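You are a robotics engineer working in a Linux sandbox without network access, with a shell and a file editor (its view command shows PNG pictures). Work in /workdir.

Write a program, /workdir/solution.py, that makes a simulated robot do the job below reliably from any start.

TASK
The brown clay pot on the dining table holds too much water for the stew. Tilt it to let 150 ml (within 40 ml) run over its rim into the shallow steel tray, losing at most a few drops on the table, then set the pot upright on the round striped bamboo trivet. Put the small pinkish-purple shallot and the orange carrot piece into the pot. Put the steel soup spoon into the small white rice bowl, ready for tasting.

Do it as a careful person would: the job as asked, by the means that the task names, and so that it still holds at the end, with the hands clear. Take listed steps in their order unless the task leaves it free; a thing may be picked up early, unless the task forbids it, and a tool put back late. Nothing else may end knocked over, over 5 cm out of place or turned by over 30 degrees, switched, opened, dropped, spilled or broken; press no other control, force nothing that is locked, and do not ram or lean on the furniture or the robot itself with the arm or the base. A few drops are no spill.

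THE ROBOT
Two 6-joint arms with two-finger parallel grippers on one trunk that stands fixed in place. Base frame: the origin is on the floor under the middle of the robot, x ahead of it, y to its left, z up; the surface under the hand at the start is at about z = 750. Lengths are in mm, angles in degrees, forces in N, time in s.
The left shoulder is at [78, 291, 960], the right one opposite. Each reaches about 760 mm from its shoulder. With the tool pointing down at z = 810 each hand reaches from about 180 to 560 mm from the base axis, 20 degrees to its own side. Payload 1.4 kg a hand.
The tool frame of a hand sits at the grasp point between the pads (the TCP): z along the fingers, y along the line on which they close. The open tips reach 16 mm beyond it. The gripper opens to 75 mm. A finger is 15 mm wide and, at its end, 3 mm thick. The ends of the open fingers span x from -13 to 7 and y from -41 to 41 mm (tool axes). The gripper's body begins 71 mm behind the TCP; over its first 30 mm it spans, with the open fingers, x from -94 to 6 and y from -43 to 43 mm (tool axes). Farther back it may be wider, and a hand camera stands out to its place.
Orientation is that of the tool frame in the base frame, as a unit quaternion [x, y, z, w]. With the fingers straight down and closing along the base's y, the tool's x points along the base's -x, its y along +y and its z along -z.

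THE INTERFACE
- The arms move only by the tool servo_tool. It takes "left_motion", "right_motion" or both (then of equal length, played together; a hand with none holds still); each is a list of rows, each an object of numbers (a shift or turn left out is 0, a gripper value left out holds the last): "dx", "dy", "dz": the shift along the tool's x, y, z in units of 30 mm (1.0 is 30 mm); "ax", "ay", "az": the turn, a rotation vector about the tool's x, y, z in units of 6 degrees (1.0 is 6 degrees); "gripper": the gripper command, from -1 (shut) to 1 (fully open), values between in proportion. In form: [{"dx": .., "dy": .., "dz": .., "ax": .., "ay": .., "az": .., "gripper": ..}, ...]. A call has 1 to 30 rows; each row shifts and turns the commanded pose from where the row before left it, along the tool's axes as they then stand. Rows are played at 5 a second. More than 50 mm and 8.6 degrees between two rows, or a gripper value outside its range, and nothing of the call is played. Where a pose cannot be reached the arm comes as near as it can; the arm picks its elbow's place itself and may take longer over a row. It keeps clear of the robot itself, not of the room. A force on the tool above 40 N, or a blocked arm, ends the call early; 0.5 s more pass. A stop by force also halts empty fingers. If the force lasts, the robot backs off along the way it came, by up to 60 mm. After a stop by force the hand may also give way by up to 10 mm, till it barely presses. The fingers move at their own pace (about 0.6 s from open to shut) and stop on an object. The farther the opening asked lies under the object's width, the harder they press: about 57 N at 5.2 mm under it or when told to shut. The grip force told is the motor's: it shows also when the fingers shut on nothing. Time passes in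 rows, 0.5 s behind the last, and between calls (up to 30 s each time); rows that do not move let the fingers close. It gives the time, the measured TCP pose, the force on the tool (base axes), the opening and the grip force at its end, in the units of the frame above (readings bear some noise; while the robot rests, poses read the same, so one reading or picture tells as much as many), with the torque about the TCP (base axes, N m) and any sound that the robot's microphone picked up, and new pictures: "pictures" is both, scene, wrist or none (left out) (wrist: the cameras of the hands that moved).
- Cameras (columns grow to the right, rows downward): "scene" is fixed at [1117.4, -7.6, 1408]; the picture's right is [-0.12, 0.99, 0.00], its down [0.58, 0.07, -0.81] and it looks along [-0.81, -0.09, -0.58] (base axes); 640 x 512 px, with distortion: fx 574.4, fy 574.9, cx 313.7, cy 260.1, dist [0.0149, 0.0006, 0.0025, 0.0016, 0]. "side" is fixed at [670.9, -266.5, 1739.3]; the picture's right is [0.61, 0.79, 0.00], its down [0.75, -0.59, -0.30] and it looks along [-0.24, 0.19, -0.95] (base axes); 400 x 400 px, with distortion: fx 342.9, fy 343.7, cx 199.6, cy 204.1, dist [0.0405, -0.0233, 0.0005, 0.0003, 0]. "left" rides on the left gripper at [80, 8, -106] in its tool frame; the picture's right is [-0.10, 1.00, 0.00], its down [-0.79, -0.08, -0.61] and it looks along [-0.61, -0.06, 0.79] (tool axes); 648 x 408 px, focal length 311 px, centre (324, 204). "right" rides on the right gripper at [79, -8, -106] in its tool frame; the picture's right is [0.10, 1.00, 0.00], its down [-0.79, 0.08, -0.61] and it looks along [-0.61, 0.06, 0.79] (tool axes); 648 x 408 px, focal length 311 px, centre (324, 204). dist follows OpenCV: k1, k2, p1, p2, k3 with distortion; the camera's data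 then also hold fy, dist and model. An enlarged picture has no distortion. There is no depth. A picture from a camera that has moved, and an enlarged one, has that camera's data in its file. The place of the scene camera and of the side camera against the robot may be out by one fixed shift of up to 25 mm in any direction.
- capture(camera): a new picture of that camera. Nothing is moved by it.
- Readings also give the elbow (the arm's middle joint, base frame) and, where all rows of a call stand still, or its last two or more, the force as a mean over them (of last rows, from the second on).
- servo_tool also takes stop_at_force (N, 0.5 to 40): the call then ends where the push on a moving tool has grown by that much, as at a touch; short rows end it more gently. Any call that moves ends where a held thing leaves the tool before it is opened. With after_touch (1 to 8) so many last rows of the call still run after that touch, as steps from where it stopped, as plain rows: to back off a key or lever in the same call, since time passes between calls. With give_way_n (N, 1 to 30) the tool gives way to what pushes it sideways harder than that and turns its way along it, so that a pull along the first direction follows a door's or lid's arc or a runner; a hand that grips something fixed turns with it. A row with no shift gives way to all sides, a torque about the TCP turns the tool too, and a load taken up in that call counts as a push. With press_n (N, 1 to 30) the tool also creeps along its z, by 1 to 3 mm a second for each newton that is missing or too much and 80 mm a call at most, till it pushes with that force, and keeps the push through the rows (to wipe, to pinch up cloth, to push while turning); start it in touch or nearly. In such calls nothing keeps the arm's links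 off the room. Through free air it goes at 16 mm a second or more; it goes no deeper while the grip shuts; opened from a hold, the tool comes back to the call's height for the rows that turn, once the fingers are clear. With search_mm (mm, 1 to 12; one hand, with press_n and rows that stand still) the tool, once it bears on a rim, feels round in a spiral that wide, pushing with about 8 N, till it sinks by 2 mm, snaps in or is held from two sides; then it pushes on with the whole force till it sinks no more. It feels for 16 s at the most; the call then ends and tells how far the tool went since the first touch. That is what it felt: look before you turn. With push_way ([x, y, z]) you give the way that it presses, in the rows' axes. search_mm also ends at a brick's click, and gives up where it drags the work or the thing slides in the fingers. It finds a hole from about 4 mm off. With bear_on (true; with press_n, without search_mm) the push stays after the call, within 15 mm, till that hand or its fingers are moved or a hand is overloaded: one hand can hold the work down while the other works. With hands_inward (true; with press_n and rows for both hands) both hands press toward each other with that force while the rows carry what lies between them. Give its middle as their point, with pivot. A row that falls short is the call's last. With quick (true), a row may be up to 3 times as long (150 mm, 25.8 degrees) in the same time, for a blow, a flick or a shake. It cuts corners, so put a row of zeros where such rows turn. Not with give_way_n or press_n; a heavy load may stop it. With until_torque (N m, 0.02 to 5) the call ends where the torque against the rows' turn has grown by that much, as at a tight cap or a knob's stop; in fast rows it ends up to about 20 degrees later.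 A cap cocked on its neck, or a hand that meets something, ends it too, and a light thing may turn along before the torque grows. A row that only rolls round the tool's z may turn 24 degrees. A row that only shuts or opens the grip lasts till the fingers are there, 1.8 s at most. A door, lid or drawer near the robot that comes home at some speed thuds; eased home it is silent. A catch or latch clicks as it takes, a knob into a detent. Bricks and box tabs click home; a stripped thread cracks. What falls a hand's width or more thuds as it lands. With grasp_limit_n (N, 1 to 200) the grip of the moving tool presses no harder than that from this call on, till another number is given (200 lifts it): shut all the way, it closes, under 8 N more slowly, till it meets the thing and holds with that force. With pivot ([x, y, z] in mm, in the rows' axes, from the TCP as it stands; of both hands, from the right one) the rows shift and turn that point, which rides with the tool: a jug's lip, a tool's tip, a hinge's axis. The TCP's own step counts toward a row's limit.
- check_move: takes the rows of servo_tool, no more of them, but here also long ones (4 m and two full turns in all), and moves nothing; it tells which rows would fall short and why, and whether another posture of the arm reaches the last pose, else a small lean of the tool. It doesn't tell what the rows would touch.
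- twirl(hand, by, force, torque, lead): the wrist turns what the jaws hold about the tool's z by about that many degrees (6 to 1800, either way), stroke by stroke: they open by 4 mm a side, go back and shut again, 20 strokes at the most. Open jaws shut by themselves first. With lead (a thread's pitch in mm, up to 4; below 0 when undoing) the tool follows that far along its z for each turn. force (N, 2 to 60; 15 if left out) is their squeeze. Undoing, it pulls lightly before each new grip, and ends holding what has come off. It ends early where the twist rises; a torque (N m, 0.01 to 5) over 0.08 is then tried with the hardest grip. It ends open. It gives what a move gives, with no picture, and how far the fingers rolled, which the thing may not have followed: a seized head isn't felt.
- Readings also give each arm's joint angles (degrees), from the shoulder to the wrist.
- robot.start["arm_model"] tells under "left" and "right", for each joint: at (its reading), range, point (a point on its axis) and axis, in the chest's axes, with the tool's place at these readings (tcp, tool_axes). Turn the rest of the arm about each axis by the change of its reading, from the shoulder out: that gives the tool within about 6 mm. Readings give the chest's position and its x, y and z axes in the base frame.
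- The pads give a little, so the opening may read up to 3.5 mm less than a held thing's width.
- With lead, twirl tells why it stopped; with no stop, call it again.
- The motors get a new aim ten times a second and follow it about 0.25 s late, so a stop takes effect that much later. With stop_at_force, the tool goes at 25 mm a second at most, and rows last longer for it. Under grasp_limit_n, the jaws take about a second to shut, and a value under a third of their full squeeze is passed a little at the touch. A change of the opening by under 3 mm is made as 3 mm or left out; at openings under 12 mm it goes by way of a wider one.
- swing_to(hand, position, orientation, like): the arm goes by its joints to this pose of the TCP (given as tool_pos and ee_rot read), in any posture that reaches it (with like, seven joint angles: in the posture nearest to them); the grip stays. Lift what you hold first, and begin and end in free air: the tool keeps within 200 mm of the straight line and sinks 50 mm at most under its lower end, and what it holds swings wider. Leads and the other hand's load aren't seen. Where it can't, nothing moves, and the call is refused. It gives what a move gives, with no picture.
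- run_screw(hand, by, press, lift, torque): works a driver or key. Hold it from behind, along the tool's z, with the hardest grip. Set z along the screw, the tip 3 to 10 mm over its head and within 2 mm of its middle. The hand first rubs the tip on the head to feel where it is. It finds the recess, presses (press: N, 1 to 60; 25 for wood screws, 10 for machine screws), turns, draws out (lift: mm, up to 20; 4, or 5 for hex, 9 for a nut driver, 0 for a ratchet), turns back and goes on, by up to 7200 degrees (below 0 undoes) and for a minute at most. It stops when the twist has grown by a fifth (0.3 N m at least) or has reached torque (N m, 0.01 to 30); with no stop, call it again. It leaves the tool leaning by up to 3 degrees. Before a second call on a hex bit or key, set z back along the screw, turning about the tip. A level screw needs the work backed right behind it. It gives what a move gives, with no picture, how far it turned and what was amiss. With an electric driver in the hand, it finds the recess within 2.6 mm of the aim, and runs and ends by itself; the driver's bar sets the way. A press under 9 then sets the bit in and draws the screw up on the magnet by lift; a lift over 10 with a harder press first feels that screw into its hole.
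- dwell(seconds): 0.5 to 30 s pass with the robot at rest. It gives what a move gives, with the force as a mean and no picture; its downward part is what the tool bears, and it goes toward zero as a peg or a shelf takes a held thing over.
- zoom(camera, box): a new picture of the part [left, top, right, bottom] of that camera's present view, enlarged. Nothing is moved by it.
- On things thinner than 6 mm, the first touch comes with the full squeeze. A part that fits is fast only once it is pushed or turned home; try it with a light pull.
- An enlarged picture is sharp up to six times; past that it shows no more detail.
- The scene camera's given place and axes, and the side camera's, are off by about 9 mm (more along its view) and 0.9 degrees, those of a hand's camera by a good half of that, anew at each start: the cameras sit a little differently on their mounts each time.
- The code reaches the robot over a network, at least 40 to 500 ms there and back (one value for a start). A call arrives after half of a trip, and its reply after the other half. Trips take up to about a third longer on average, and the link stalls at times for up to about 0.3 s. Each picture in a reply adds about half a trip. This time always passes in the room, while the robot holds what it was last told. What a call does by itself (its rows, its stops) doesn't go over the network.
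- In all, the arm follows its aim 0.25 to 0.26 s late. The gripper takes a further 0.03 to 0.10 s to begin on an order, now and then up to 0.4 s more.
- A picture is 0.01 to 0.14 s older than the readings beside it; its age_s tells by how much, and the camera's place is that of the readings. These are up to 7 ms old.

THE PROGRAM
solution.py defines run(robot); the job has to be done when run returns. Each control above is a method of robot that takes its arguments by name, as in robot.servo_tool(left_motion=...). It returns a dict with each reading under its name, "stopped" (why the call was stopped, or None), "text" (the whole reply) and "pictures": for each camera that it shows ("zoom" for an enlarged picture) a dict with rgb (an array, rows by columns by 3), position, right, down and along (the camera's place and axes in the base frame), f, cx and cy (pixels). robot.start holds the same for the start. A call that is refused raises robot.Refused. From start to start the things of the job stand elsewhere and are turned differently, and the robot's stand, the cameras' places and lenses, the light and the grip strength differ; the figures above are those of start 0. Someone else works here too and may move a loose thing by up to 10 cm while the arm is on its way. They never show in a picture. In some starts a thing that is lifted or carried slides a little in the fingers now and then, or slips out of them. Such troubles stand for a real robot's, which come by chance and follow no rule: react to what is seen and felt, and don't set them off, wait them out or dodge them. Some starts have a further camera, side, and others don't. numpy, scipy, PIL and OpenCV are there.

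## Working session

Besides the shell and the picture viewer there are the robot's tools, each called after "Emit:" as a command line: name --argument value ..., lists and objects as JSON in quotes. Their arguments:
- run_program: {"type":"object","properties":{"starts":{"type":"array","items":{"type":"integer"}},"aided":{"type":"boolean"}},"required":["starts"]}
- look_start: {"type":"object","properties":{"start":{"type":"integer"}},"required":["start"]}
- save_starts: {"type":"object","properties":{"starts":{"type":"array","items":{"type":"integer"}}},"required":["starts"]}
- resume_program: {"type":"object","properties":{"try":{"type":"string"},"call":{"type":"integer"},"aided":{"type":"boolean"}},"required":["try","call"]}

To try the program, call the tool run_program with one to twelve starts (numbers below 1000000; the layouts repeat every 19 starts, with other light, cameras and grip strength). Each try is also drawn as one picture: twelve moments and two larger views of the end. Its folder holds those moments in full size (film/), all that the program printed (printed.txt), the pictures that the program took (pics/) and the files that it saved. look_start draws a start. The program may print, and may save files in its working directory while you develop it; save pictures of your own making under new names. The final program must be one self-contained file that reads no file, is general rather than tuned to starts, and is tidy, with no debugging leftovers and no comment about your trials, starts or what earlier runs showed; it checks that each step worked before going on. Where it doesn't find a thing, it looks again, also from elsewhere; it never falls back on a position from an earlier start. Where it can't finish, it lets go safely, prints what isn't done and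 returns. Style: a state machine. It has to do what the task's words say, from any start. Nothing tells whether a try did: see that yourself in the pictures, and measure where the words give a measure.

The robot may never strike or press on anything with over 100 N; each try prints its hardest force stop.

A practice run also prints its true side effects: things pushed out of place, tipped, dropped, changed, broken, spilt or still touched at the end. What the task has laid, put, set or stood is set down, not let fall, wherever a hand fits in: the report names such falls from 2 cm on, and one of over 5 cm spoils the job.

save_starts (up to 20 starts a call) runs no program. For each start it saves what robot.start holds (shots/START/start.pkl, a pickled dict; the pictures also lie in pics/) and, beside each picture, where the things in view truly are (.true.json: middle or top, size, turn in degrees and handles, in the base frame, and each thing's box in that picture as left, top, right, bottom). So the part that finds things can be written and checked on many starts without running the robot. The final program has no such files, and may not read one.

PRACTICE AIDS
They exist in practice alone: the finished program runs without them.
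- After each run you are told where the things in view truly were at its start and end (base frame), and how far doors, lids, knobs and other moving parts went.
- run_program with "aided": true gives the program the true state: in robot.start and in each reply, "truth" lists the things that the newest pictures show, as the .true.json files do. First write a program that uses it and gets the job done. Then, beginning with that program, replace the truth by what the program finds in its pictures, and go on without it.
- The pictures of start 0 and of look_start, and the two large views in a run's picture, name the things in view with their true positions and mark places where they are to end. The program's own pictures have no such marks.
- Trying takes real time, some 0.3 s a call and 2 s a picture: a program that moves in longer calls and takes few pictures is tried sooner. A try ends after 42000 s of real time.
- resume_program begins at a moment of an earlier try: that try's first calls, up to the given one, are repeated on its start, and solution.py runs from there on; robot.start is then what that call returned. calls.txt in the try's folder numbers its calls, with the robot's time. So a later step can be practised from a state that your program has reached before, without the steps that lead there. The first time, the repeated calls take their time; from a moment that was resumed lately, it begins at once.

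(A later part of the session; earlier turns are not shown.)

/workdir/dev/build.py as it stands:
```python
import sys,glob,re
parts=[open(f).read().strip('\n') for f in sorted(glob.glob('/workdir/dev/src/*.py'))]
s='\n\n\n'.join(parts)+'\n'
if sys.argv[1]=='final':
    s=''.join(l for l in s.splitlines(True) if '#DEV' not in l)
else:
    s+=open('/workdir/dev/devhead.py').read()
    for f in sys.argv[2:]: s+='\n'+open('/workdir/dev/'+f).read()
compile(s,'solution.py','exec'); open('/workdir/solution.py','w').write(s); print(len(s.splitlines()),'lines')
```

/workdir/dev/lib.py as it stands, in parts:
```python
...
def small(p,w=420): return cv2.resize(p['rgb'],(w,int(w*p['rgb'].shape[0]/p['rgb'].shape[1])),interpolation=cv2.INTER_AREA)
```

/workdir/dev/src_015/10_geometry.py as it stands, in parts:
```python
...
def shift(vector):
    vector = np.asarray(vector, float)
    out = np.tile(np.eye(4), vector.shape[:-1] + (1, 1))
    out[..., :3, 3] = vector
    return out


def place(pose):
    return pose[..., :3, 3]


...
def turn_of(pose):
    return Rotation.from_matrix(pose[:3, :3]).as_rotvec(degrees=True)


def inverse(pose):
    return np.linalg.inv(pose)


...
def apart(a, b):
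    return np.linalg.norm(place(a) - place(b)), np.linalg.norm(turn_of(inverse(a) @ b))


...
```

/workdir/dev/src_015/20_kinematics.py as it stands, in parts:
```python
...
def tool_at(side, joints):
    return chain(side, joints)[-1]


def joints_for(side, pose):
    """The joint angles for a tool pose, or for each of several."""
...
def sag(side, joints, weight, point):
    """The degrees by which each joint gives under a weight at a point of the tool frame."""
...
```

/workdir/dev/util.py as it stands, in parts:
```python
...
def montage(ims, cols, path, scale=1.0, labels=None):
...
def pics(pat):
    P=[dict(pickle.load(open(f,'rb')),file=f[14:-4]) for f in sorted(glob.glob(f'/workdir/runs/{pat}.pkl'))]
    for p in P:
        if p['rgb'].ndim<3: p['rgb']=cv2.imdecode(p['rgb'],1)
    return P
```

Emit:
run_program --starts '[456,457,458,459,461,462,463,464,467,470,471,472]'

```text
start 456: the program ran to its end; ended at 163 s after 117 calls; force stops 0; side effects: none; picture: runs/017_start456/film.png
truly, at the start (base frame, mm): clay pot middle [539.0, -16.0, 780.0], turned 78.0 degrees; steel tray middle [429.0, -312.0, 759.0], turned -64.0 degrees; bamboo trivet middle [340.0, 140.0, 754.0], turned 1.0 degrees; shallot middle [566.0, 220.0, 778.0], turned 79.0 degrees; carrot piece middle [570.0, 179.0, 775.0], turned 90.0 degrees; soup spoon middle [368.0, -60.0, 754.0], turned -45.0 degrees; rice bowl middle [570.0, 190.0, 782.0], turned 90.0 degrees; yellow mango middle [370.0, 400.0, 778.0], turned 160.0 degrees
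truly, at the end (base frame, mm): clay pot middle [344.0, 143.0, 788.0], turned 69.0 degrees; steel tray middle [429.0, -312.0, 759.0], turned -64.0 degrees; bamboo trivet middle [340.0, 140.0, 754.0], turned 1.0 degrees; shallot middle [359.0, 156.0, 776.0], turned 3.0 degrees; carrot piece middle [325.0, 127.0, 775.0], turned 40.0 degrees; soup spoon middle [567.0, 164.0, 796.0], turned 100.0 degrees; rice bowl middle [561.0, 191.0, 782.0], turned 74.0 degrees; yellow mango middle [370.0, 400.0, 778.0], turned 160.0 degrees; yellow mango middle [360.0, 680.0, 778.0], turned 100.0 degrees; knotted fruit bag middle [493.0, 670.0, 790.0], turned 89.0 degrees; dinner plate middle [530.0, 470.0, 760.0], turned 90.0 degrees
About 146 ml have been poured.
The job is done.

start 457: the program ran to its end; ended at 167 s after 123 calls; force stops 0; side effects: none; picture: runs/017_start457/film.png
truly, at the start (base frame, mm): clay pot middle [505.0, 77.0, 780.0], turned -2.0 degrees; steel tray middle [562.0, -172.0, 759.0], turned 24.0 degrees; bamboo trivet middle [302.0, 298.0, 754.0], turned 112.0 degrees; shallot middle [516.0, 320.0, 778.0], turned 79.0 degrees; carrot piece middle [520.0, 279.0, 775.0], turned 90.0 degrees; soup spoon middle [302.0, 60.0, 754.0], turned -37.0 degrees; rice bowl middle [520.0, 290.0, 782.0], turned 90.0 degrees; yellow mango middle [320.0, 500.0, 778.0], turned 160.0 degrees; dinner plate middle [480.0, 570.0, 760.0], turned 90.0 degrees
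truly, at the end (base frame, mm): clay pot middle [306.0, 311.0, 788.0], turned 64.0 degrees; steel tray middle [562.0, -172.0, 759.0], turned 24.0 degrees; bamboo trivet middle [302.0, 298.0, 754.0], turned 112.0 degrees; shallot middle [326.0, 310.0, 776.0], turned 48.0 degrees; carrot piece middle [281.0, 308.0, 775.0], turned 69.0 degrees; soup spoon middle [523.0, 318.0, 796.0], turned -109.0 degrees; rice bowl middle [516.0, 289.0, 782.0], turned 82.0 degrees; yellow mango middle [320.0, 500.0, 778.0], turned 160.0 degrees; dinner plate middle [480.0, 570.0, 760.0], turned 90.0 degrees; yellow mango middle [310.0, 780.0, 778.0], turned 100.0 degrees; knotted fruit bag middle [443.0, 770.0, 790.0], turned 89.0 degrees
About 170 ml have been poured.
Trouble: the fingers have missed the spoon.
The job is done.

start 458: the program ran to its end; ended at 143 s after 119 calls; force stops 0; side effects: none; picture: runs/017_start458/film.png
truly, at the start (base frame, mm): clay pot middle [520.0, 40.0, 780.0], turned 90.0 degrees; steel tray middle [463.0, -247.0, 759.0], turned 63.0 degrees; bamboo trivet middle [373.0, 265.0, 754.0], turned 161.0 degrees; shallot middle [566.0, 270.0, 778.0], turned 79.0 degrees; carrot piece middle [570.0, 229.0, 775.0], turned 90.0 degrees; soup spoon middle [375.0, 78.0, 754.0], turned 134.0 degrees; rice bowl middle [570.0, 240.0, 782.0], turned 90.0 degrees; yellow mango middle [370.0, 450.0, 778.0], turned 160.0 degrees; dinner plate middle [530.0, 520.0, 760.0], turned 90.0 degrees
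truly, at the end (base frame, mm): clay pot middle [368.0, 257.0, 788.0], turned 122.0 degrees; steel tray middle [463.0, -247.0, 759.0], turned 63.0 degrees; bamboo trivet middle [373.0, 265.0, 754.0], turned 161.0 degrees; shallot middle [393.0, 258.0, 777.0], turned 1.0 degrees; carrot piece middle [344.0, 260.0, 775.0], turned 111.0 degrees; soup spoon middle [589.0, 247.0, 796.0], turned -171.0 degrees; rice bowl middle [561.0, 241.0, 782.0], turned 81.0 degrees; yellow mango middle [370.0, 450.0, 778.0], turned 160.0 degrees; dinner plate middle [530.0, 520.0, 760.0], turned 90.0 degrees
About 151 ml have been poured.
The job is done.

start 459: the program ran to its end; ended at 200 s after 137 calls; force stops 0; side effects: none; picture: runs/017_start459/film.png
truly, at the start (base frame, mm): clay pot middle [529.0, 37.0, 780.0], turned 92.0 degrees; steel tray middle [473.0, -237.0, 759.0], turned 21.0 degrees; bamboo trivet middle [332.0, 292.0, 754.0], turned -86.0 degrees; shallot middle [566.0, 270.0, 778.0], turned 79.0 degrees; carrot piece middle [570.0, 229.0, 775.0], turned 90.0 degrees; soup spoon middle [394.0, 11.0, 754.0], turned 106.0 degrees; rice bowl middle [570.0, 240.0, 782.0], turned 90.0 degrees; yellow mango middle [370.0, 450.0, 778.0], turned 160.0 degrees; dinner plate middle [530.0, 520.0, 760.0], turned 90.0 degrees
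truly, at the end (base frame, mm): clay pot middle [331.0, 291.0, 788.0], turned 111.0 degrees; steel tray middle [473.0, -237.0, 759.0], turned 21.0 degrees; bamboo trivet middle [332.0, 292.0, 754.0], turned -86.0 degrees; shallot middle [358.0, 290.0, 777.0], turned -11.0 degrees; carrot piece middle [309.0, 293.0, 775.0], turned 171.0 degrees; soup spoon middle [584.0, 221.0, 796.0], turned 152.0 degrees; rice bowl middle [559.0, 235.0, 782.0], turned 83.0 degrees; yellow mango middle [370.0, 450.0, 778.0], turned 160.0 degrees; yellow mango middle [360.0, 730.0, 778.0], turned 100.0 degrees; dinner plate middle [530.0, 520.0, 760.0], turned 90.0 degrees; knotted fruit bag middle [493.0, 720.0, 790.0], turned 89.0 degrees
About 150 ml have been poured.
Trouble: the left arm was stopped: stopped in row 6 (left hand): the held thing left the tool; the commanded pose is now the measured one.
Trouble: the carrot piece has slipped out of the fingers.
Trouble: the left arm was stopped: stopped in row 6 (left hand): the held thing left the tool; the commanded pose is now the measured one.
Trouble: the carrot piece has slipped out of the fingers.
The job is done.

start 461: the program ran to its end; ended at 234 s after 134 calls; force stops 0; side effects: none; picture: runs/017_start461/film.png
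truly, at the start (base frame, mm): clay pot middle [444.0, -9.0, 780.0], turned -158.0 degrees; steel tray middle [422.0, -286.0, 759.0], turned 86.0 degrees; bamboo trivet middle [267.0, 223.0, 754.0], turned -9.0 degrees; shallot middle [466.0, 220.0, 778.0], turned 79.0 degrees; carrot piece middle [470.0, 179.0, 775.0], turned 90.0 degrees; soup spoon middle [232.0, -125.0, 754.0], turned -39.0 degrees; rice bowl middle [470.0, 190.0, 782.0], turned 90.0 degrees; yellow mango middle [270.0, 400.0, 778.0], turned 160.0 degrees; dinner plate middle [430.0, 470.0, 760.0], turned 90.0 degrees
truly, at the end (base frame, mm): clay pot middle [274.0, 229.0, 788.0], turned -133.0 degrees; steel tray middle [422.0, -286.0, 759.0], turned 86.0 degrees; bamboo trivet middle [267.0, 223.0, 754.0], turned -9.0 degrees; shallot middle [300.0, 226.0, 777.0], turned 32.0 degrees; carrot piece middle [251.0, 231.0, 775.0], turned 61.0 degrees; soup spoon middle [478.0, 169.0, 795.0], turned 109.0 degrees; rice bowl middle [468.0, 191.0, 782.0], turned 87.0 degrees; yellow mango middle [270.0, 400.0, 778.0], turned 160.0 degrees; dinner plate middle [430.0, 470.0, 760.0], turned 90.0 degrees
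About 141 ml have been poured.
The job is done.

start 462: the program ran to its end; ended at 268 s after 259 calls; force stops 0; side effects: none; picture: runs/017_start462/film.png
truly, at the start (base frame, mm): clay pot middle [535.0, -7.0, 780.0], turned -154.0 degrees; steel tray middle [449.0, -327.0, 759.0], turned 116.0 degrees; bamboo trivet middle [287.0, 153.0, 754.0], turned 11.0 degrees; shallot middle [466.0, 220.0, 778.0], turned 79.0 degrees; carrot piece middle [470.0, 179.0, 775.0], turned 90.0 degrees; soup spoon middle [227.0, -40.0, 754.0], turned 68.0 degrees; rice bowl middle [470.0, 190.0, 782.0], turned 90.0 degrees; yellow mango middle [270.0, 400.0, 778.0], turned 160.0 degrees; dinner plate middle [430.0, 470.0, 760.0], turned 90.0 degrees
truly, at the end (base frame, mm): clay pot middle [286.0, 158.0, 788.0], turned -110.0 degrees; steel tray middle [449.0, -327.0, 759.0], turned 116.0 degrees; bamboo trivet middle [287.0, 153.0, 754.0], turned 11.0 degrees; shallot middle [312.0, 165.0, 777.0], turned 24.0 degrees; carrot piece middle [264.0, 153.0, 775.0], turned 39.0 degrees; soup spoon middle [169.0, -11.0, 753.0], turned 41.0 degrees; rice bowl middle [466.0, 191.0, 782.0], turned 82.0 degrees; yellow mango middle [270.0, 400.0, 778.0], turned 160.0 degrees; yellow mango middle [260.0, 680.0, 778.0], turned 100.0 degrees; knotted fruit bag middle [393.0, 670.0, 790.0], turned 89.0 degrees; dinner plate middle [430.0, 470.0, 760.0], turned 90.0 degrees; baby food flask middle [507.0, 790.0, 882.0], turned 90.0 degrees
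About 156 ml have been poured.
Trouble: the fingers have missed the spoon.
Trouble: the fingers have missed the spoon.
Trouble: no hand can reach the spoon.
Trouble: no hand can reach the spoon.
Trouble: no hand can reach the spoon.
Trouble: no hand can reach the spoon.
Trouble: no hand can reach the spoon.
Not done: put the spoon into the rice bowl.

start 463: the program ran to its end; ended at 241 s after 149 calls; force stops 0; side effects: none; picture: runs/017_start463/film.png
truly, at the start (base frame, mm): clay pot middle [550.0, -11.0, 780.0], turned -15.0 degrees; steel tray middle [591.0, -260.0, 759.0], turned -90.0 degrees; bamboo trivet middle [393.0, 204.0, 754.0], turned 175.0 degrees; shallot middle [566.0, 220.0, 778.0], turned 79.0 degrees; carrot piece middle [570.0, 179.0, 775.0], turned 90.0 degrees; soup spoon middle [385.0, -187.0, 754.0], turned -145.0 degrees; rice bowl middle [570.0, 190.0, 782.0], turned 90.0 degrees; yellow mango middle [370.0, 400.0, 778.0], turned 160.0 degrees
truly, at the end (base frame, mm): clay pot middle [386.0, 213.0, 788.0], turned 91.0 degrees; steel tray middle [591.0, -260.0, 759.0], turned -90.0 degrees; bamboo trivet middle [393.0, 204.0, 754.0], turned 175.0 degrees; shallot middle [416.0, 211.0, 777.0], turned 3.0 degrees; carrot piece middle [363.0, 216.0, 775.0], turned -2.0 degrees; soup spoon middle [577.0, 215.0, 795.0], turned -91.0 degrees; rice bowl middle [565.0, 190.0, 782.0], turned 82.0 degrees; yellow mango middle [370.0, 400.0, 778.0], turned 160.0 degrees; dinner plate middle [530.0, 470.0, 760.0], turned 90.0 degrees
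Trouble: the right arm was stopped: stopped in row 6 (right hand): the held thing left the tool; the commanded pose is now the measured one.
Trouble: the pot has slipped out of the fingers.
About 150 ml have been poured.
The job is done.

start 464: the program ran to its end; ended at 153 s after 120 calls; force stops 0; side effects: none; picture: runs/017_start464/film.png
truly, at the start (base frame, mm): clay pot middle [375.0, 22.0, 780.0], turned -176.0 degrees; steel tray middle [424.0, -281.0, 759.0], turned -78.0 degrees; bamboo trivet middle [282.0, 208.0, 754.0], turned -83.0 degrees; shallot middle [466.0, 220.0, 778.0], turned 79.0 degrees; carrot piece middle [470.0, 179.0, 775.0], turned 90.0 degrees; soup spoon middle [251.0, -197.0, 754.0], turned 91.0 degrees; rice bowl middle [470.0, 190.0, 782.0], turned 90.0 degrees; yellow mango middle [270.0, 400.0, 778.0], turned 160.0 degrees; dinner plate middle [430.0, 470.0, 760.0], turned 90.0 degrees
truly, at the end (base frame, mm): clay pot middle [279.0, 206.0, 788.0], turned -121.0 degrees; steel tray middle [424.0, -281.0, 759.0], turned -78.0 degrees; bamboo trivet middle [282.0, 208.0, 754.0], turned -83.0 degrees; shallot middle [306.0, 208.0, 777.0], turned 28.0 degrees; carrot piece middle [256.0, 205.0, 775.0], turned 59.0 degrees; soup spoon middle [476.0, 165.0, 795.0], turned 106.0 degrees; rice bowl middle [467.0, 190.0, 782.0], turned 85.0 degrees; yellow mango middle [270.0, 400.0, 778.0], turned 160.0 degrees; yellow mango middle [260.0, 680.0, 778.0], turned 100.0 degrees; knotted fruit bag middle [393.0, 670.0, 790.0], turned 89.0 degrees; dinner plate middle [430.0, 470.0, 760.0], turned 90.0 degrees
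About 145 ml have been poured.
The job is done.

start 467: the program ran to its end; ended at 177 s after 122 calls; force stops 0; side effects: spilled 6 ml or g; something was spilt; picture: runs/017_start467/film.png
truly, at the start (base frame, mm): clay pot middle [562.0, -10.0, 780.0], turned -83.0 degrees; steel tray middle [495.0, -311.0, 759.0], turned -21.0 degrees; bamboo trivet middle [375.0, 226.0, 754.0], turned -1.0 degrees; shallot middle [566.0, 220.0, 778.0], turned 79.0 degrees; carrot piece middle [570.0, 179.0, 775.0], turned 90.0 degrees; soup spoon middle [361.0, 41.0, 754.0], turned -6.0 degrees; rice bowl middle [570.0, 190.0, 782.0], turned 90.0 degrees; yellow mango middle [370.0, 400.0, 778.0], turned 160.0 degrees; dinner plate middle [530.0, 470.0, 760.0], turned 90.0 degrees
truly, at the end (base frame, mm): clay pot middle [377.0, 229.0, 788.0], turned -57.0 degrees; steel tray middle [495.0, -311.0, 759.0], turned -21.0 degrees; bamboo trivet middle [375.0, 226.0, 754.0], turned -1.0 degrees; shallot middle [402.0, 228.0, 777.0], turned 2.0 degrees; carrot piece middle [351.0, 232.0, 775.0], turned 169.0 degrees; soup spoon middle [567.0, 168.0, 794.0], turned 99.0 degrees; rice bowl middle [563.0, 190.0, 782.0], turned 89.0 degrees; yellow mango middle [370.0, 400.0, 778.0], turned 160.0 degrees; dinner plate middle [530.0, 470.0, 760.0], turned 90.0 degrees
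Trouble: the right arm was stopped: stopped in row 11 (right hand): the arm was blocked; the commanded pose is now the measured one.
Trouble: the right arm was stopped: stopped in row 6 (right hand): the arm was blocked; the commanded pose is now the measured one.
About 143 ml have been poured.
The job is done.

start 470: the program ran to its end; ended at 152 s after 122 calls; force stops 0; side effects: none; picture: runs/017_start470/film.png
truly, at the start (base frame, mm): clay pot middle [393.0, 47.0, 780.0], turned -172.0 degrees; steel tray middle [378.0, -233.0, 759.0], turned 12.0 degrees; bamboo trivet middle [266.0, 247.0, 754.0], turned 91.0 degrees; shallot middle [466.0, 270.0, 778.0], turned 79.0 degrees; carrot piece middle [470.0, 229.0, 775.0], turned 90.0 degrees; soup spoon middle [240.0, -20.0, 754.0], turned 90.0 degrees; rice bowl middle [470.0, 240.0, 782.0], turned 90.0 degrees; yellow mango middle [270.0, 450.0, 778.0], turned 160.0 degrees; dinner plate middle [430.0, 520.0, 760.0], turned 90.0 degrees; white basket middle [640.0, 380.0, 778.0], turned 90.0 degrees
truly, at the end (base frame, mm): clay pot middle [266.0, 252.0, 788.0], turned -120.0 degrees; steel tray middle [378.0, -233.0, 759.0], turned 12.0 degrees; bamboo trivet middle [266.0, 247.0, 754.0], turned 91.0 degrees; shallot middle [292.0, 253.0, 777.0], turned 19.0 degrees; carrot piece middle [243.0, 252.0, 775.0], turned 0.0 degrees; soup spoon middle [495.0, 251.0, 796.0], turned -160.0 degrees; rice bowl middle [468.0, 241.0, 782.0], turned 86.0 degrees; yellow mango middle [270.0, 450.0, 778.0], turned 160.0 degrees; dinner plate middle [430.0, 520.0, 760.0], turned 90.0 degrees
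About 144 ml have been poured.
The job is done.

start 471: the program ran to its end; ended at 199 s after 144 calls; force stops 0; side effects: none; picture: runs/017_start471/film.png
truly, at the start (base frame, mm): clay pot middle [531.0, -24.0, 780.0], turned -98.0 degrees; steel tray middle [454.0, -347.0, 759.0], turned -29.0 degrees; bamboo trivet middle [237.0, 135.0, 754.0], turned -170.0 degrees; shallot middle [466.0, 220.0, 778.0], turned 79.0 degrees; carrot piece middle [470.0, 179.0, 775.0], turned 90.0 degrees; soup spoon middle [249.0, -55.0, 754.0], turned -32.0 degrees; rice bowl middle [470.0, 190.0, 782.0], turned 90.0 degrees; yellow mango middle [270.0, 400.0, 778.0], turned 160.0 degrees; dinner plate middle [430.0, 470.0, 760.0], turned 90.0 degrees
truly, at the end (base frame, mm): clay pot middle [251.0, 141.0, 788.0], turned -66.0 degrees; steel tray middle [454.0, -347.0, 759.0], turned -29.0 degrees; bamboo trivet middle [237.0, 135.0, 754.0], turned -170.0 degrees; shallot middle [275.0, 154.0, 777.0], turned 45.0 degrees; carrot piece middle [233.0, 129.0, 775.0], turned 28.0 degrees; soup spoon middle [485.0, 209.0, 795.0], turned -131.0 degrees; rice bowl middle [467.0, 189.0, 782.0], turned 87.0 degrees; yellow mango middle [270.0, 400.0, 778.0], turned 160.0 degrees; knotted fruit bag middle [393.0, 670.0, 790.0], turned 89.0 degrees; dinner plate middle [430.0, 470.0, 760.0], turned 90.0 degrees
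About 130 ml have been poured.
Trouble: the fingers have missed the spoon.
Trouble: something is in the hand's way.
The job is done.

start 472: the program ran to its end; ended at 147 s after 124 calls; force stops 0; side effects: none; picture: runs/017_start472/film.png
truly, at the start (base frame, mm): clay pot middle [492.0, 31.0, 780.0], turned -167.0 degrees; steel tray middle [472.0, -264.0, 759.0], turned 76.0 degrees; bamboo trivet middle [380.0, 240.0, 754.0], turned 90.0 degrees; shallot middle [566.0, 270.0, 778.0], turned 79.0 degrees; carrot piece middle [570.0, 229.0, 775.0], turned 90.0 degrees; soup spoon middle [340.0, -20.0, 754.0], turned 90.0 degrees; rice bowl middle [570.0, 240.0, 782.0], turned 90.0 degrees; yellow mango middle [370.0, 450.0, 778.0], turned 160.0 degrees
truly, at the end (base frame, mm): clay pot middle [374.0, 246.0, 788.0], turned -95.0 degrees; steel tray middle [472.0, -264.0, 759.0], turned 76.0 degrees; bamboo trivet middle [380.0, 240.0, 754.0], turned 90.0 degrees; shallot middle [396.0, 235.0, 776.0], turned 36.0 degrees; carrot piece middle [349.0, 250.0, 776.0], turned 48.0 degrees; soup spoon middle [593.0, 239.0, 795.0], turned 178.0 degrees; rice bowl middle [566.0, 239.0, 782.0], turned 82.0 degrees; yellow mango middle [370.0, 450.0, 778.0], turned 160.0 degrees; yellow mango middle [360.0, 730.0, 778.0], turned 100.0 degrees; dinner plate middle [530.0, 520.0, 760.0], turned 90.0 degrees; knotted fruit bag middle [493.0, 720.0, 790.0], turned 89.0 degrees
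About 147 ml have been poured.
The job is done.
```

```bash
cd /workdir; cp -r dev/src dev/src_017; L(){ grep -v -e truth -e '^left' -e '^ri' -e '^r$' runs/$1/log.txt | cut -c1-190; }; L 017_start467 | sed -n '/STATE take_pot/,/STATE stand_pot/p'
```

```text
6.9 #16 STATE take_pot
6.9 #18 zoomed scene pot [560.5 -24.1 810.2] 0.00 0.77 1.00
6.9 #18 pot plan 0.25
18.4 #19    . right [495.  -69.9 871.1] F [-5.1 -2.4 -0.8] w 33.40 0.00 
18.4 #19 moved right 28 short [ 0.1 -0.   0.2  0.5  0.1 -0.3] miss [-2.5 -0.9 -1.1] q [ 24.  48.  61.  62.  66. -69.]
18.4 #20 look pot [568.9  12.3 827.9] 0.99 0.54
18.4 #20 align right [-7.2 -2.9 17.9] 7.30
18.4 #21 room [ -5.4 -17.9  -0.4] 0.10 1.00
18.4 #21 water {'scene': np.float64(480.82879189133155), 'side': None, 'hand': np.float64(495.80773563141696)}
23.1 #22    . right [488.4   1.6 801.3] F [3.7 2.6 1.3] w 33.40 0.10 
23.1 #22 moved right 17 short [-0.1  0.2 -0.6 -0.  -0.1 -0.1] miss [2.9 0.9 1.3] q [ 32.  52.  72.  38.  69. -61.]
23.1 #23 at rim [ 4.   3.4 -1.8] 0.64
24.6 #24    . right [494.5   5.1 801.6] F [-7.6 -4.9  0.5] w 33.40 0.10 
24.6 #24 moved right 3 short [-0.  -0.   0.3 -0.6 -0.1 -0.1] miss [ 0.8  0.7 -0.8] q [ 32.  53.  69.  39.  69. -61.]
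26.1 #25    . right [497.5   8.1 801.7] F [0.6 0.2 1.1] w 3.80 52.70 
26.1 #25 closed 3.80
26.1 #25 STATE lift_pot
29.5 #26 STOPPED stopped in row 11 (right hand): the arm was blocked; the commanded pose is now the measured one time_s: 29.5
29.5 #26    . right [489.1   7.7 805.2] F [-1.5 -0.7 -3.4] w 3.80 53.40 [stops so far: 1 stopped in row 11 (right hand): the arm was blocked; the commanded pose is now the measured one]
30.4 #27 TROUBLE the right arm was stopped: stopped in row 11 (right hand): the arm was blocked; the commanded pose is now the measured one
30.4 #27 STATE recover
31.3 #28    . right [497.9  12.4 810. ] F [ 0.1  0.6 -8.8] w 3.40 53.20 [stops so far: 1]
31.3 #28 STATE level_pot
31.3 #29 hold [ -4.3 -70.3 -14.4] [ 3.1  0.6 -0. ] 0.96 3.40
31.3 #30 room [-3.7  1.4 -4.7] 1.62 0.88
31.3 #30 align right [-1.   0.4  4.7] 0.60
31.3 #30 watch [568.3  -2.5 783.8] 1.56 {'scene': 481, 'hand': 509}
34.3 #31 STOPPED stopped in row 6 (right hand): the arm was blocked; the commanded pose is now the measured one time_s: 34.3
34.3 #31    . right [480.5   3.6 809.6] F [ 0.3 -0.1 -4.9] w 3.40 52.40 [stops so far: 2 stopped in row 6 (right hand): the arm was blocked; the commanded pose is now the measured one]
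35.2 #32 TROUBLE the right arm was stopped: stopped in row 6 (right hand): the arm was blocked; the commanded pose is now the measured one
35.2 #32 STATE recover
36.0 #33    . right [489.4   8.2 813.4] F [-1.5 -0.7 -9.4] w 3.40 52.80 [stops so far: 2]
36.0 #33 STATE level_pot
36.0 #34 hold [ -3.7 -70.  -14.3] [ 0.4 -0.1 -0. ] 0.95 3.40
36.0 #35 room [-2.8  4.5 -2.6] 3.65 0.87
36.0 #35 align right [-0.   0.1  2.6] 0.20
36.0 #35 watch [558.8  -7.9 785.8] 3.67 {'scene': None, 'hand': 374}
38.5 #36    . right [492.3  10.7 839.5] F [ 12.5   6.8 -11.8] w 3.40 53.30 [stops so far: 2]
38.5 #36 moved right 6 short [-0.2 -0.5 -0.4  1.5 -0.5  0.2] miss [-2.5 -2.2  5.4] q [ 34.  47.  72.  39.  71. -62.]
38.5 #36 STATE carry_to_tray
38.5 #38 zoomed scene tray [ 496.  -307.4  765.4] 158.97 0.81 0.90
38.5 #38 direction 250.00 -88.97 -0.07
38.5 #38 carry [0 -115.74] -0.15
45.2 #39    . right [ 548.4 -159.5  842.1] F [-4.7 -2.8 -9.9] w 3.40 52.70 [stops so far: 2]
45.2 #39 moved right 27 short [ 0.1  0.6 -0.5  0.9  0.6 -0. ] miss [-1.6 -1.8 -2.5] q [ 19.  42.  82.  30. 108.  34.]
45.2 #40 hold [ -4.  -70.3 -13.3] [ 0.5  0.1 -0. ] 0.95 3.40
45.2 #41 room [ 0.8 10.5  1.3] 3.09 0.47
45.2 #41 align right [1.3 0.4 0. ] 0.70
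45.2 #41 plumb 2.80 1.66 2.75
45.2 #42 confirm tray [ 0.4  0.1 -1.5] 0.89
45.2 #42 STATE pour
48.4 #43    . right [ 546.3 -174.7  842.7] F [ 11.2   3.4 -12.5] w 3.40 52.80 [stops so far: 2]
48.4 #43 moved right 8 short [ 0.1 -1.   0.7  0.2 -0.4  0.3] miss [-3.3  1.1  4.1] q [15. 37. 92. 20. 98. 31.]
48.4 #44 hold [ -3.1 -69.4 -14.6] [0.3 0.2 0. ] 0.76 3.40
48.4 #44 align right [-1.3  0.1  0. ] 1.50
48.4 #44 plumb 11.90 12.15 11.91
51.0 #45    . right [ 546.2 -178.7  849.8] F [ 10.2   2.8 -11.3] w 3.40 53.30 [stops so far: 2]
51.0 #45 moved right 8 short [-0.1 -0.5  0.8  0.1 -0.8  0.2] miss [-3.9  0.8  0.3] q [13. 34. 96. 15. 96. 31.]
51.0 #46 hold [ -3.4 -69.6 -14.5] [-0.3 -0.2 -0. ] 0.80 3.40
51.0 #46 align right [ 0.4 -0.1 -0. ] 0.10
51.0 #46 plumb 14.98 14.90 14.98
51.0 #47 confirm tray [ 0.2  0.1 -1.2] 0.76
51.0 #47 tilts 15.37 30.63
56.4 #48    . right [ 543.3 -177.3  850.2] F [ -7.7  -3.1 -10. ] w 3.40 53.00 [stops so far: 2]
56.4 #48 moved right 21 short [-0.   0.1 -0.   0.1 -0.2  0.2] miss [-0.7  0.4 -0.8] q [14. 34. 96. 16. 96. 31.]
62.3 #50    . right [ 548.1 -160.2  839.7] F [-5.  -3.2 -8.2] w 3.40 52.70 [stops so far: 2]
62.3 #50 moved right 10 short [-0.   0.3 -0.3  0.6  0.3 -0.2] miss [-1.  -1.8 -1.3] q [ 19.  43.  80.  31. 109.  32.]
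62.3 #50 STATE check_pour
64.0 #52 hold [ -3.8 -70.3 -13.6] [-0.3 -0.   0. ] 0.96 3.40
64.0 #53 room [1.2 6.6 0.9] 1.33 0.41
64.0 #53 align right [0.1 0.7 0. ] 0.50
64.0 #53 plumb 1.13 0.51 1.05
64.0 #53 losses [] 150.01
64.0 #53 STATE stand_pot
```

```bash
cd /workdir; L(){ grep -v -e truth -e '^left' -e '^ri' -e '^r$' runs/$1/log.txt | cut -c1-170; }; L 017_start462 | sed -n '/STATE take_spoon/,$p' | head -64
```

```text
123.8 #94 STATE take_spoon
123.8 #96 zoomed scene spoon [226.  -30.7 759.5] 67.51 0.70 1.00
128.5 #97    . left [239.5 502.7 998. ] F [-0.1 -2.3 -2.7] w 44.40 0.10 
128.5 #97 moved left 13 short [ 0.  -0.1  0.5 -0.5 -0.1  0.2] miss [ 0.2 -0.3 -1.8] q [-49.   2.  98.  72.  89.   1.]
134.0 #98    . right [245.2 -72.5 843.8] F [ 0.  -0.8  0.9] w 33.80 0.00 
134.0 #98 moved right 24 short [ 0.2  0.1 -0.2  0.1  0.   0.3] miss [-0.3  1.1  0.3] q [ 38.  18. 118.  41.  60. -32.]
134.0 #99 look spoon [229.5 -36.5 754.7] 0.92 0.74
135.9 #100    . right [229.8 -53.5 788. ] F [1.3 0.1 2.5] w 33.80 0.10 
135.9 #100 moved right 4 short [ 0.1 -0.1 -0.1  0.2  0.1 -0.2] miss [0.3 0.  0.7] q [ 43.  26. 123.  27.  60. -28.]
137.7 #101    . right [225.5 -47.1 775.4] F [ 1.2 -3.2  9. ] w 33.60 0.00 
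137.7 #101 moved right 5 short [ 0.4  1.   0.3 -1.5 -0.2 -0. ] miss [-1.9  1.8 -6. ] q [ 44.  28. 123.  23.  60. -26.]
139.6 #102    . right [221.3 -43.4 769.2] F [ 4.2 -0.1  3.2] w 0.00 41.60 
139.6 #102 closed 0.00
139.6 #102 TROUBLE the fingers have missed the spoon
139.6 #102 STATE recover
140.7 #103    . right [209.2 -41.  776.3] F [0.5 0.1 6.9] w 33.60 0.10 
142.6 #104    . right [240.5 -72.8 849.6] F [-0.8  0.7 -3.5] w 34.00 0.10 
142.6 #104 moved right 6 short [-0.1  0.   0.4 -0.4  0.3  0.4] miss [ 0.  -1.6 -1.8] q [ 37.  20. 116.  46.  56. -35.]
142.6 #104 STATE take_spoon
142.6 #106 zoomed scene spoon [197.2 -16.1 759.8] 60.24 0.56 0.75
145.2 #107    . right [226.8 -28.3 844.9] F [-4.7 -4.   0.5] w 34.00 0.10 
145.2 #107 moved right 5 short [-0.1 -0.1  0.2  0.1 -0.2 -0.5] miss [-0.5 -0.9  0.4] q [ 48.  36.  94.  61.  66. -13.]
145.2 #108 look spoon [199.3 -24.5 756.5] 1.00 0.76
147.3 #109    . right [200.9 -32.2 788. ] F [ 0.9 -0.4  2. ] w 34.00 0.10 
147.3 #109 moved right 5 short [-0.1  0.  -0.2  0.   0.  -0.1] miss [1.2 0.6 0.4] q [ 51.  39. 104.  48.  66. -12.]
149.1 #110    . right [196.1 -30.4 774.9] F [ 2.8 -0.3  7.4] w 34.00 0.00 
149.1 #110 moved right 5 short [ 0.4  0.7  0.6 -1.4 -0.4  0. ] miss [-3.3  0.6 -6.4] q [ 52.  41. 105.  45.  66. -10.]
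151.0 #111    . right [190.7 -27.8 769.6] F [1.6 1.4 0.6] w 0.00 41.80 
151.0 #111 closed 0.00
151.0 #111 TROUBLE the fingers have missed the spoon
151.0 #111 STATE recover
152.1 #112    . right [181.5 -22.2 776.2] F [1.4 3.5 3.2] w 33.60 0.00 
154.0 #113    . right [222.4 -32.  848.6] F [-0.3  1.3 -2.9] w 34.00 0.00 
154.0 #113 moved right 6 short [-0.1 -0.3  0.2 -0.1  0.1  0.5] miss [ 0.3 -0.2  1.1] q [ 47.  37.  94.  64.  62. -16.]
154.0 #113 STATE take_spoon
154.0 #115 zoomed scene spoon [171.   -4.  759.9] 44.00 0.59 0.65
154.0 #116 zoomed scene spoon [182.2 -83.6 759.8] 85.64 0.53 0.58
154.0 #117 zoomed scene spoon [182.9 -48.9 759.8] 85.80 0.49 0.62
154.0 #119 zoomed side spoon [229.4 -72.6 759.9] -116.70 0.48 0.56
154.0 #120 zoomed side spoon [150.2  90.9 760. ] -89.43 0.48 0.36
154.0 #121 zoomed side spoon [277.6  94.5 760. ] 137.79 0.45 0.36
162.1 #122    . right [ 235.8 -515.7 1000.9] F [ 1.2  0.5 -0.7] w 34.00 0.00 
162.1 #122 moved right 23 short [ 0.1  0.   0.1  0.3 -0.1 -0.1] miss [-0.2  1.6 -0.5] q [-52.   0.  99.  69.  88.  -2.]
162.1 #124 zoomed scene spoon [170.9  -4.4 759.9] 44.61 0.62 0.69
162.1 #125 zoomed scene spoon [182.2 -83.3 759.8] 85.82 0.53 0.60
162.1 #126 zoomed scene spoon [182.3 -57.6 759.8] 85.93 0.48 0.60
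162.1 #128 zoomed side spoon [177.2 -48.  759.9] 88.98 0.49 0.27
162.1 #129 zoomed side spoon [178.5 -19.7 760.1] 57.89 0.49 0.49
162.1 #130 zoomed side spoon [177.  -97.5 760. ] -89.57 0.49 0.27
162.1 #132 zoomed scene spoon [170.8  -4.2 759.9] 43.99 0.62 0.67
162.1 #133 zoomed scene spoon [ 390.2 -409.8  760.1] -57.70 0.55 0.51
162.1 #134 zoomed scene spoon [182.4 -84.4 759.8] 85.20 0.53 0.60
162.1 #136 zoomed side spoon [177.2 -48.1 759.9] 89.00 0.49 0.25
162.1 #137 zoomed side spoon [174.  -88.2 760. ] -89.77 0.48 0.31
162.1 #138 zoomed side spoon [181.6 -21.4 760. ] 62.25 0.48 0.45
171.8 #139    . right [ 304.2 -107.9  913.9] F [ 0.2 -1.7  1.1] w 74.80 0.00 
171.8 #139 moved right 15 short [ 0.3 -0.2 -0.3  0.4 -0.1  0. ] miss [-0.9  1.5  2.3] q [ 25.  12. 109.  60.  80.  75.]
171.8 #140 look spoon [ 143.2 -181.8  757.1] 0.39 0.35
174.5 #141    . right [298.4  94.  920.9] F [-4.  -5.5 -1.1] w 74.80 0.20 
174.5 #141 moved right 7 short [-0.1  0.4  0.1 -0.3  0.1 -0.2] miss [ 1.1 -0.  -3.5] q [ 50.  38.  69.  69.  80. 100.]
174.5 #142 look spoon [172.   -9.6 760.3] 0.71 0.63
174.5 #142 TROUBLE no hand can reach the spoon
174.5 #142 STATE recover
174.5 #142 STATE take_spoon
```

```bash
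cd /workdir; ls runs/017_start467 | grep -v pkl; sed -n 24,40p runs/017_start467/calls.txt | cut -c1-260; cat dev/probe3.py
```

```text
calls.txt
film
film.png
log.txt
pics
printed.txt
solution.py
24 24.6 s servo_tool
25 26.1 s servo_tool
26 29.5 s servo_tool
27 30.4 s swing_to
28 31.3 s servo_tool
29 31.5 s capture
30 31.8 s zoom
31 34.3 s servo_tool
32 35.2 s swing_to
33 36.0 s servo_tool
34 36.2 s capture
35 36.5 s zoom
36 38.5 s servo_tool
37 38.7 s capture
38 39.0 s zoom
39 45.2 s servo_tool
40 45.4 s capture
def run(robot):
    job=Job(Spy(robot)); JOB[0]=job
    arm=job.arms[0]
    for spot,lean,axis in (([500,-120,790],0,'down'),([400,-120,790],20,'turn')):
        goal=shift(spot)@pointing_down(0,lean)
        arm.travel(raised(goal,80),opening=0); arm.line(raised(goal,-24),touching=True)
        for k in range(40):
            aim=shift([0,0,-(20 if k<2 else 4)])@arm.aim if axis=='down' else None
            if axis=='turn':
                aim=tool_at('right',joints_for('right',arm.aim)+[0,-0.45,0,2.0 if k<4 else 1.0,0,0])
                aim[2,3]=min(aim[2,3],arm.read[2,3]-30); aim[:2,3]=arm.aim[:2,3]*0.5+aim[:2,3]*0.5
            ch=inverse(arm.aim)@aim; arm.aim=aim
            before=arm.read
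            o=robot.servo_tool(right_motion=[dict(zip(("dx","dy","dz","ax","ay","az"),np.r_[place(ch)/30,turn_of(ch)/6].tolist()))])
            arm.take_in(o)
            print(axis,k,np.round(apart(aim,before if o['stopped'] else arm.read),1),(joints_for('right',aim)-arm.joints).round(1),o['right_wrist_force'],o['stopped'])
            if o['stopped']: break
        arm.rebase(); arm.line(raised(arm.hand,100),touching=True)
```

```bash
cd /workdir/dev; cat > probe4.py <<'EOF'
def run(robot):
    side='right'
    def rd(o):
        P=shift(o[side+'_tool_pos']); P[:3,:3]=Rotation.from_quat(o[side+'_ee_rot']).as_matrix(); return P
    def row(a,b):
        ch=inverse(a)@b; return dict(zip(("dx","dy","dz","ax","ay","az"),np.r_[place(ch)/30,turn_of(ch)/6].tolist()))
    o=robot.start; home=rd(o); q0=joints_for(side,home)
    s=sag(side,q0,9.4,np.array([-4.3,-70.3,-14.4])+[0,0,25]); print('sag',s)
    def reset(o):
        o=robot.swing_to(hand=side,position=place(home).tolist(),orientation=Rotation.from_matrix(home[:3,:3]).as_quat().tolist(),like=list(o[side+'_joint angles']))
        return o,home
    for mode in ('steps','through'):
        o,aim=reset(o)
        shares=[[0.2,0.4,0.6],[0.7],[0.8],[0.85],[0.9],[0.95],[1.0],[1.05],[1.1],[1.2],[1.3]] if mode=='steps' else [[0.2,0.4,0.6,0.8,1.0,1.1,1.2,1.25,1.25,1.25,1.25,1.25,1.25,1.25,1.25,1.2,1.1,1.0,0.9,0.8,0.7]]
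        for sh in shares:
            rows=[]
            for k in sh:
                new=tool_at(side,q0-k*s); rows.append(row(aim,new)); aim=new
            before=rd(o); o=robot.servo_tool(right_motion=rows)
            now=before if o['stopped'] else rd(o)
            print(mode,sh[-1],np.round(apart(aim,now),1),(joints_for(side,aim)-joints_for(side,now)).round(1),place(rd(o)),o['right_wrist_force'],o['stopped'])
            if o['stopped']: break
EOF
python3 build.py dev probe4.py
```

```text
2132 lines
```

Emit:
resume_program --try "017_start467" --call 25

```text
start 467: the program ran to its end; ended at 43 s after 13 calls; force stops 0; side effects: clay pot is still touched; picture: runs/018_start467/film.png
truly, at the start (base frame, mm): clay pot middle [562.0, -10.0, 780.0], turned -83.0 degrees; steel tray middle [495.0, -311.0, 759.0], turned -21.0 degrees; bamboo trivet middle [375.0, 226.0, 754.0], turned -1.0 degrees; shallot middle [566.0, 220.0, 778.0], turned 79.0 degrees; carrot piece middle [570.0, 179.0, 775.0], turned 90.0 degrees; soup spoon middle [361.0, 41.0, 754.0], turned -6.0 degrees; rice bowl middle [570.0, 190.0, 782.0], turned 90.0 degrees; yellow mango middle [370.0, 400.0, 778.0], turned 160.0 degrees; dinner plate middle [530.0, 470.0, 760.0], turned 90.0 degrees
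truly, at the end (base frame, mm): clay pot middle [571.0, 1.0, 781.0], turned -83.0 degrees; steel tray middle [495.0, -311.0, 759.0], turned -21.0 degrees; bamboo trivet middle [375.0, 226.0, 754.0], turned -1.0 degrees; shallot middle [566.0, 220.0, 778.0], turned 79.0 degrees; carrot piece middle [570.0, 179.0, 775.0], turned 90.0 degrees; soup spoon middle [361.0, 41.0, 754.0], turned -6.0 degrees; rice bowl middle [570.0, 190.0, 782.0], turned 90.0 degrees; yellow mango middle [370.0, 400.0, 778.0], turned 160.0 degrees; knotted fruit bag middle [493.0, 670.0, 790.0], turned 89.0 degrees; dinner plate middle [530.0, 470.0, 760.0], turned 90.0 degrees; white basket middle [740.0, 330.0, 778.0], turned 90.0 degrees; chayote middle [770.0, 350.0, 784.0], turned 50.0 degrees
sag [0.  3.9 2.5 7.  0.  2. ]
steps 0.6 [44.4  8.1] [ 0.  -2.2 -1.2 -4.3 -0.2 -0.9] [499.7   8.3 804.8] [0.8, 0.7, -6.6] None
steps 0.7 [52.2  9.3] [-0.2 -2.4 -1.7 -4.8 -0.3 -1. ] [499.    9.7 805.1] [4.1, 2.9, -6.5] None
steps 0.8 [58.1 10.3] [-0.1 -2.8 -1.8 -5.  -0.4 -1.4] [501.5   9.9 806.1] [2.8, 1.5, -6.2] None
steps 0.85 [62.4 11. ] [-0.1 -3.  -2.  -5.3 -0.4 -1.5] [501.5   9.7 806. ] [-8.9, -4.8, -8.0] None
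steps 0.9 [65.2 11.3] [-0.2 -3.2 -2.2 -5.3 -0.5 -1.7] [502.4  11.1 806.4] [-6.8, -5.5, -6.9] None
steps 0.95 [67.4 11.6] [-0.1 -3.5 -2.  -5.4 -0.6 -1.7] [504.7  11.4 807.3] [1.7, -0.4, -9.0] None
steps 1.0 [71.4 12.2] [-0.1 -3.6 -2.3 -5.6 -0.5 -1.8] [504.8  11.5 807.3] [-2.5, 0.0, -8.0] None
steps 1.05 [72.2 12.4] [-0.  -3.8 -2.  -5.9 -0.4 -1.8] [506.8  13.  809.7] [9.8, 5.9, -10.5] None
steps 1.1 [76.2 13.1] [-0.  -4.  -2.2 -6.  -0.3 -1.9] [507.   13.2 809.6] [-1.4, -0.6, -9.8] None
steps 1.2 [84.6 14.5] [-0.  -4.4 -2.5 -6.7 -0.3 -2.1] [502.8  12.4 803.5] [-0.6, 0.0, -2.0] stopped in row 1 (right hand): the arm was blocked; the commanded pose is now the measured one
through 0.7 [44.7  7.1] [-0.1 -2.7 -1.3 -2.7 -0.1 -0.8] [507.6  14.4 807.1] [3.7, 3.6, -7.6] None
```

```bash
cd /workdir; ls runs/017_start467/film | head -20; cd dev; python3 - <<'EOF'
from lib import *
P=pics('017_start467/p0[2-6]*scene')
print([p['file'][-12:] for p in P])
sel=[p for p in P if p['file'].split('/p')[1][:3] in ('030','035','038','042','047','053','055','057','059','061')]
montage([small(p,400) for p in sel[:8]],4,'../view/a.png',1.0,labels=[p['file'][-11:] for p in sel[:8]])
EOF
```

```text
00_0s.png
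01_8s.png
02_11s.png
03_25s.png
04_45s.png
05_62s.png
06_78s.png
07_93s.png
08_118s.png
09_138s.png
10_168s.png
11_177s.png
['/p021_zscene', '/p030_zscene', '/p035_zscene', '7/p037_scene', '/p038_zscene', '/p041_zscene', '/p042_zscene', '/p047_zscene', '/p053_zscene', '7/p054_scene', '/p055_zscene', '7/p056_scene', '/p057_zscene', '/p061_zscene', '/p062_zscene', '/p067_zscene', '/p068_zscene', '7/p069_scene']
```

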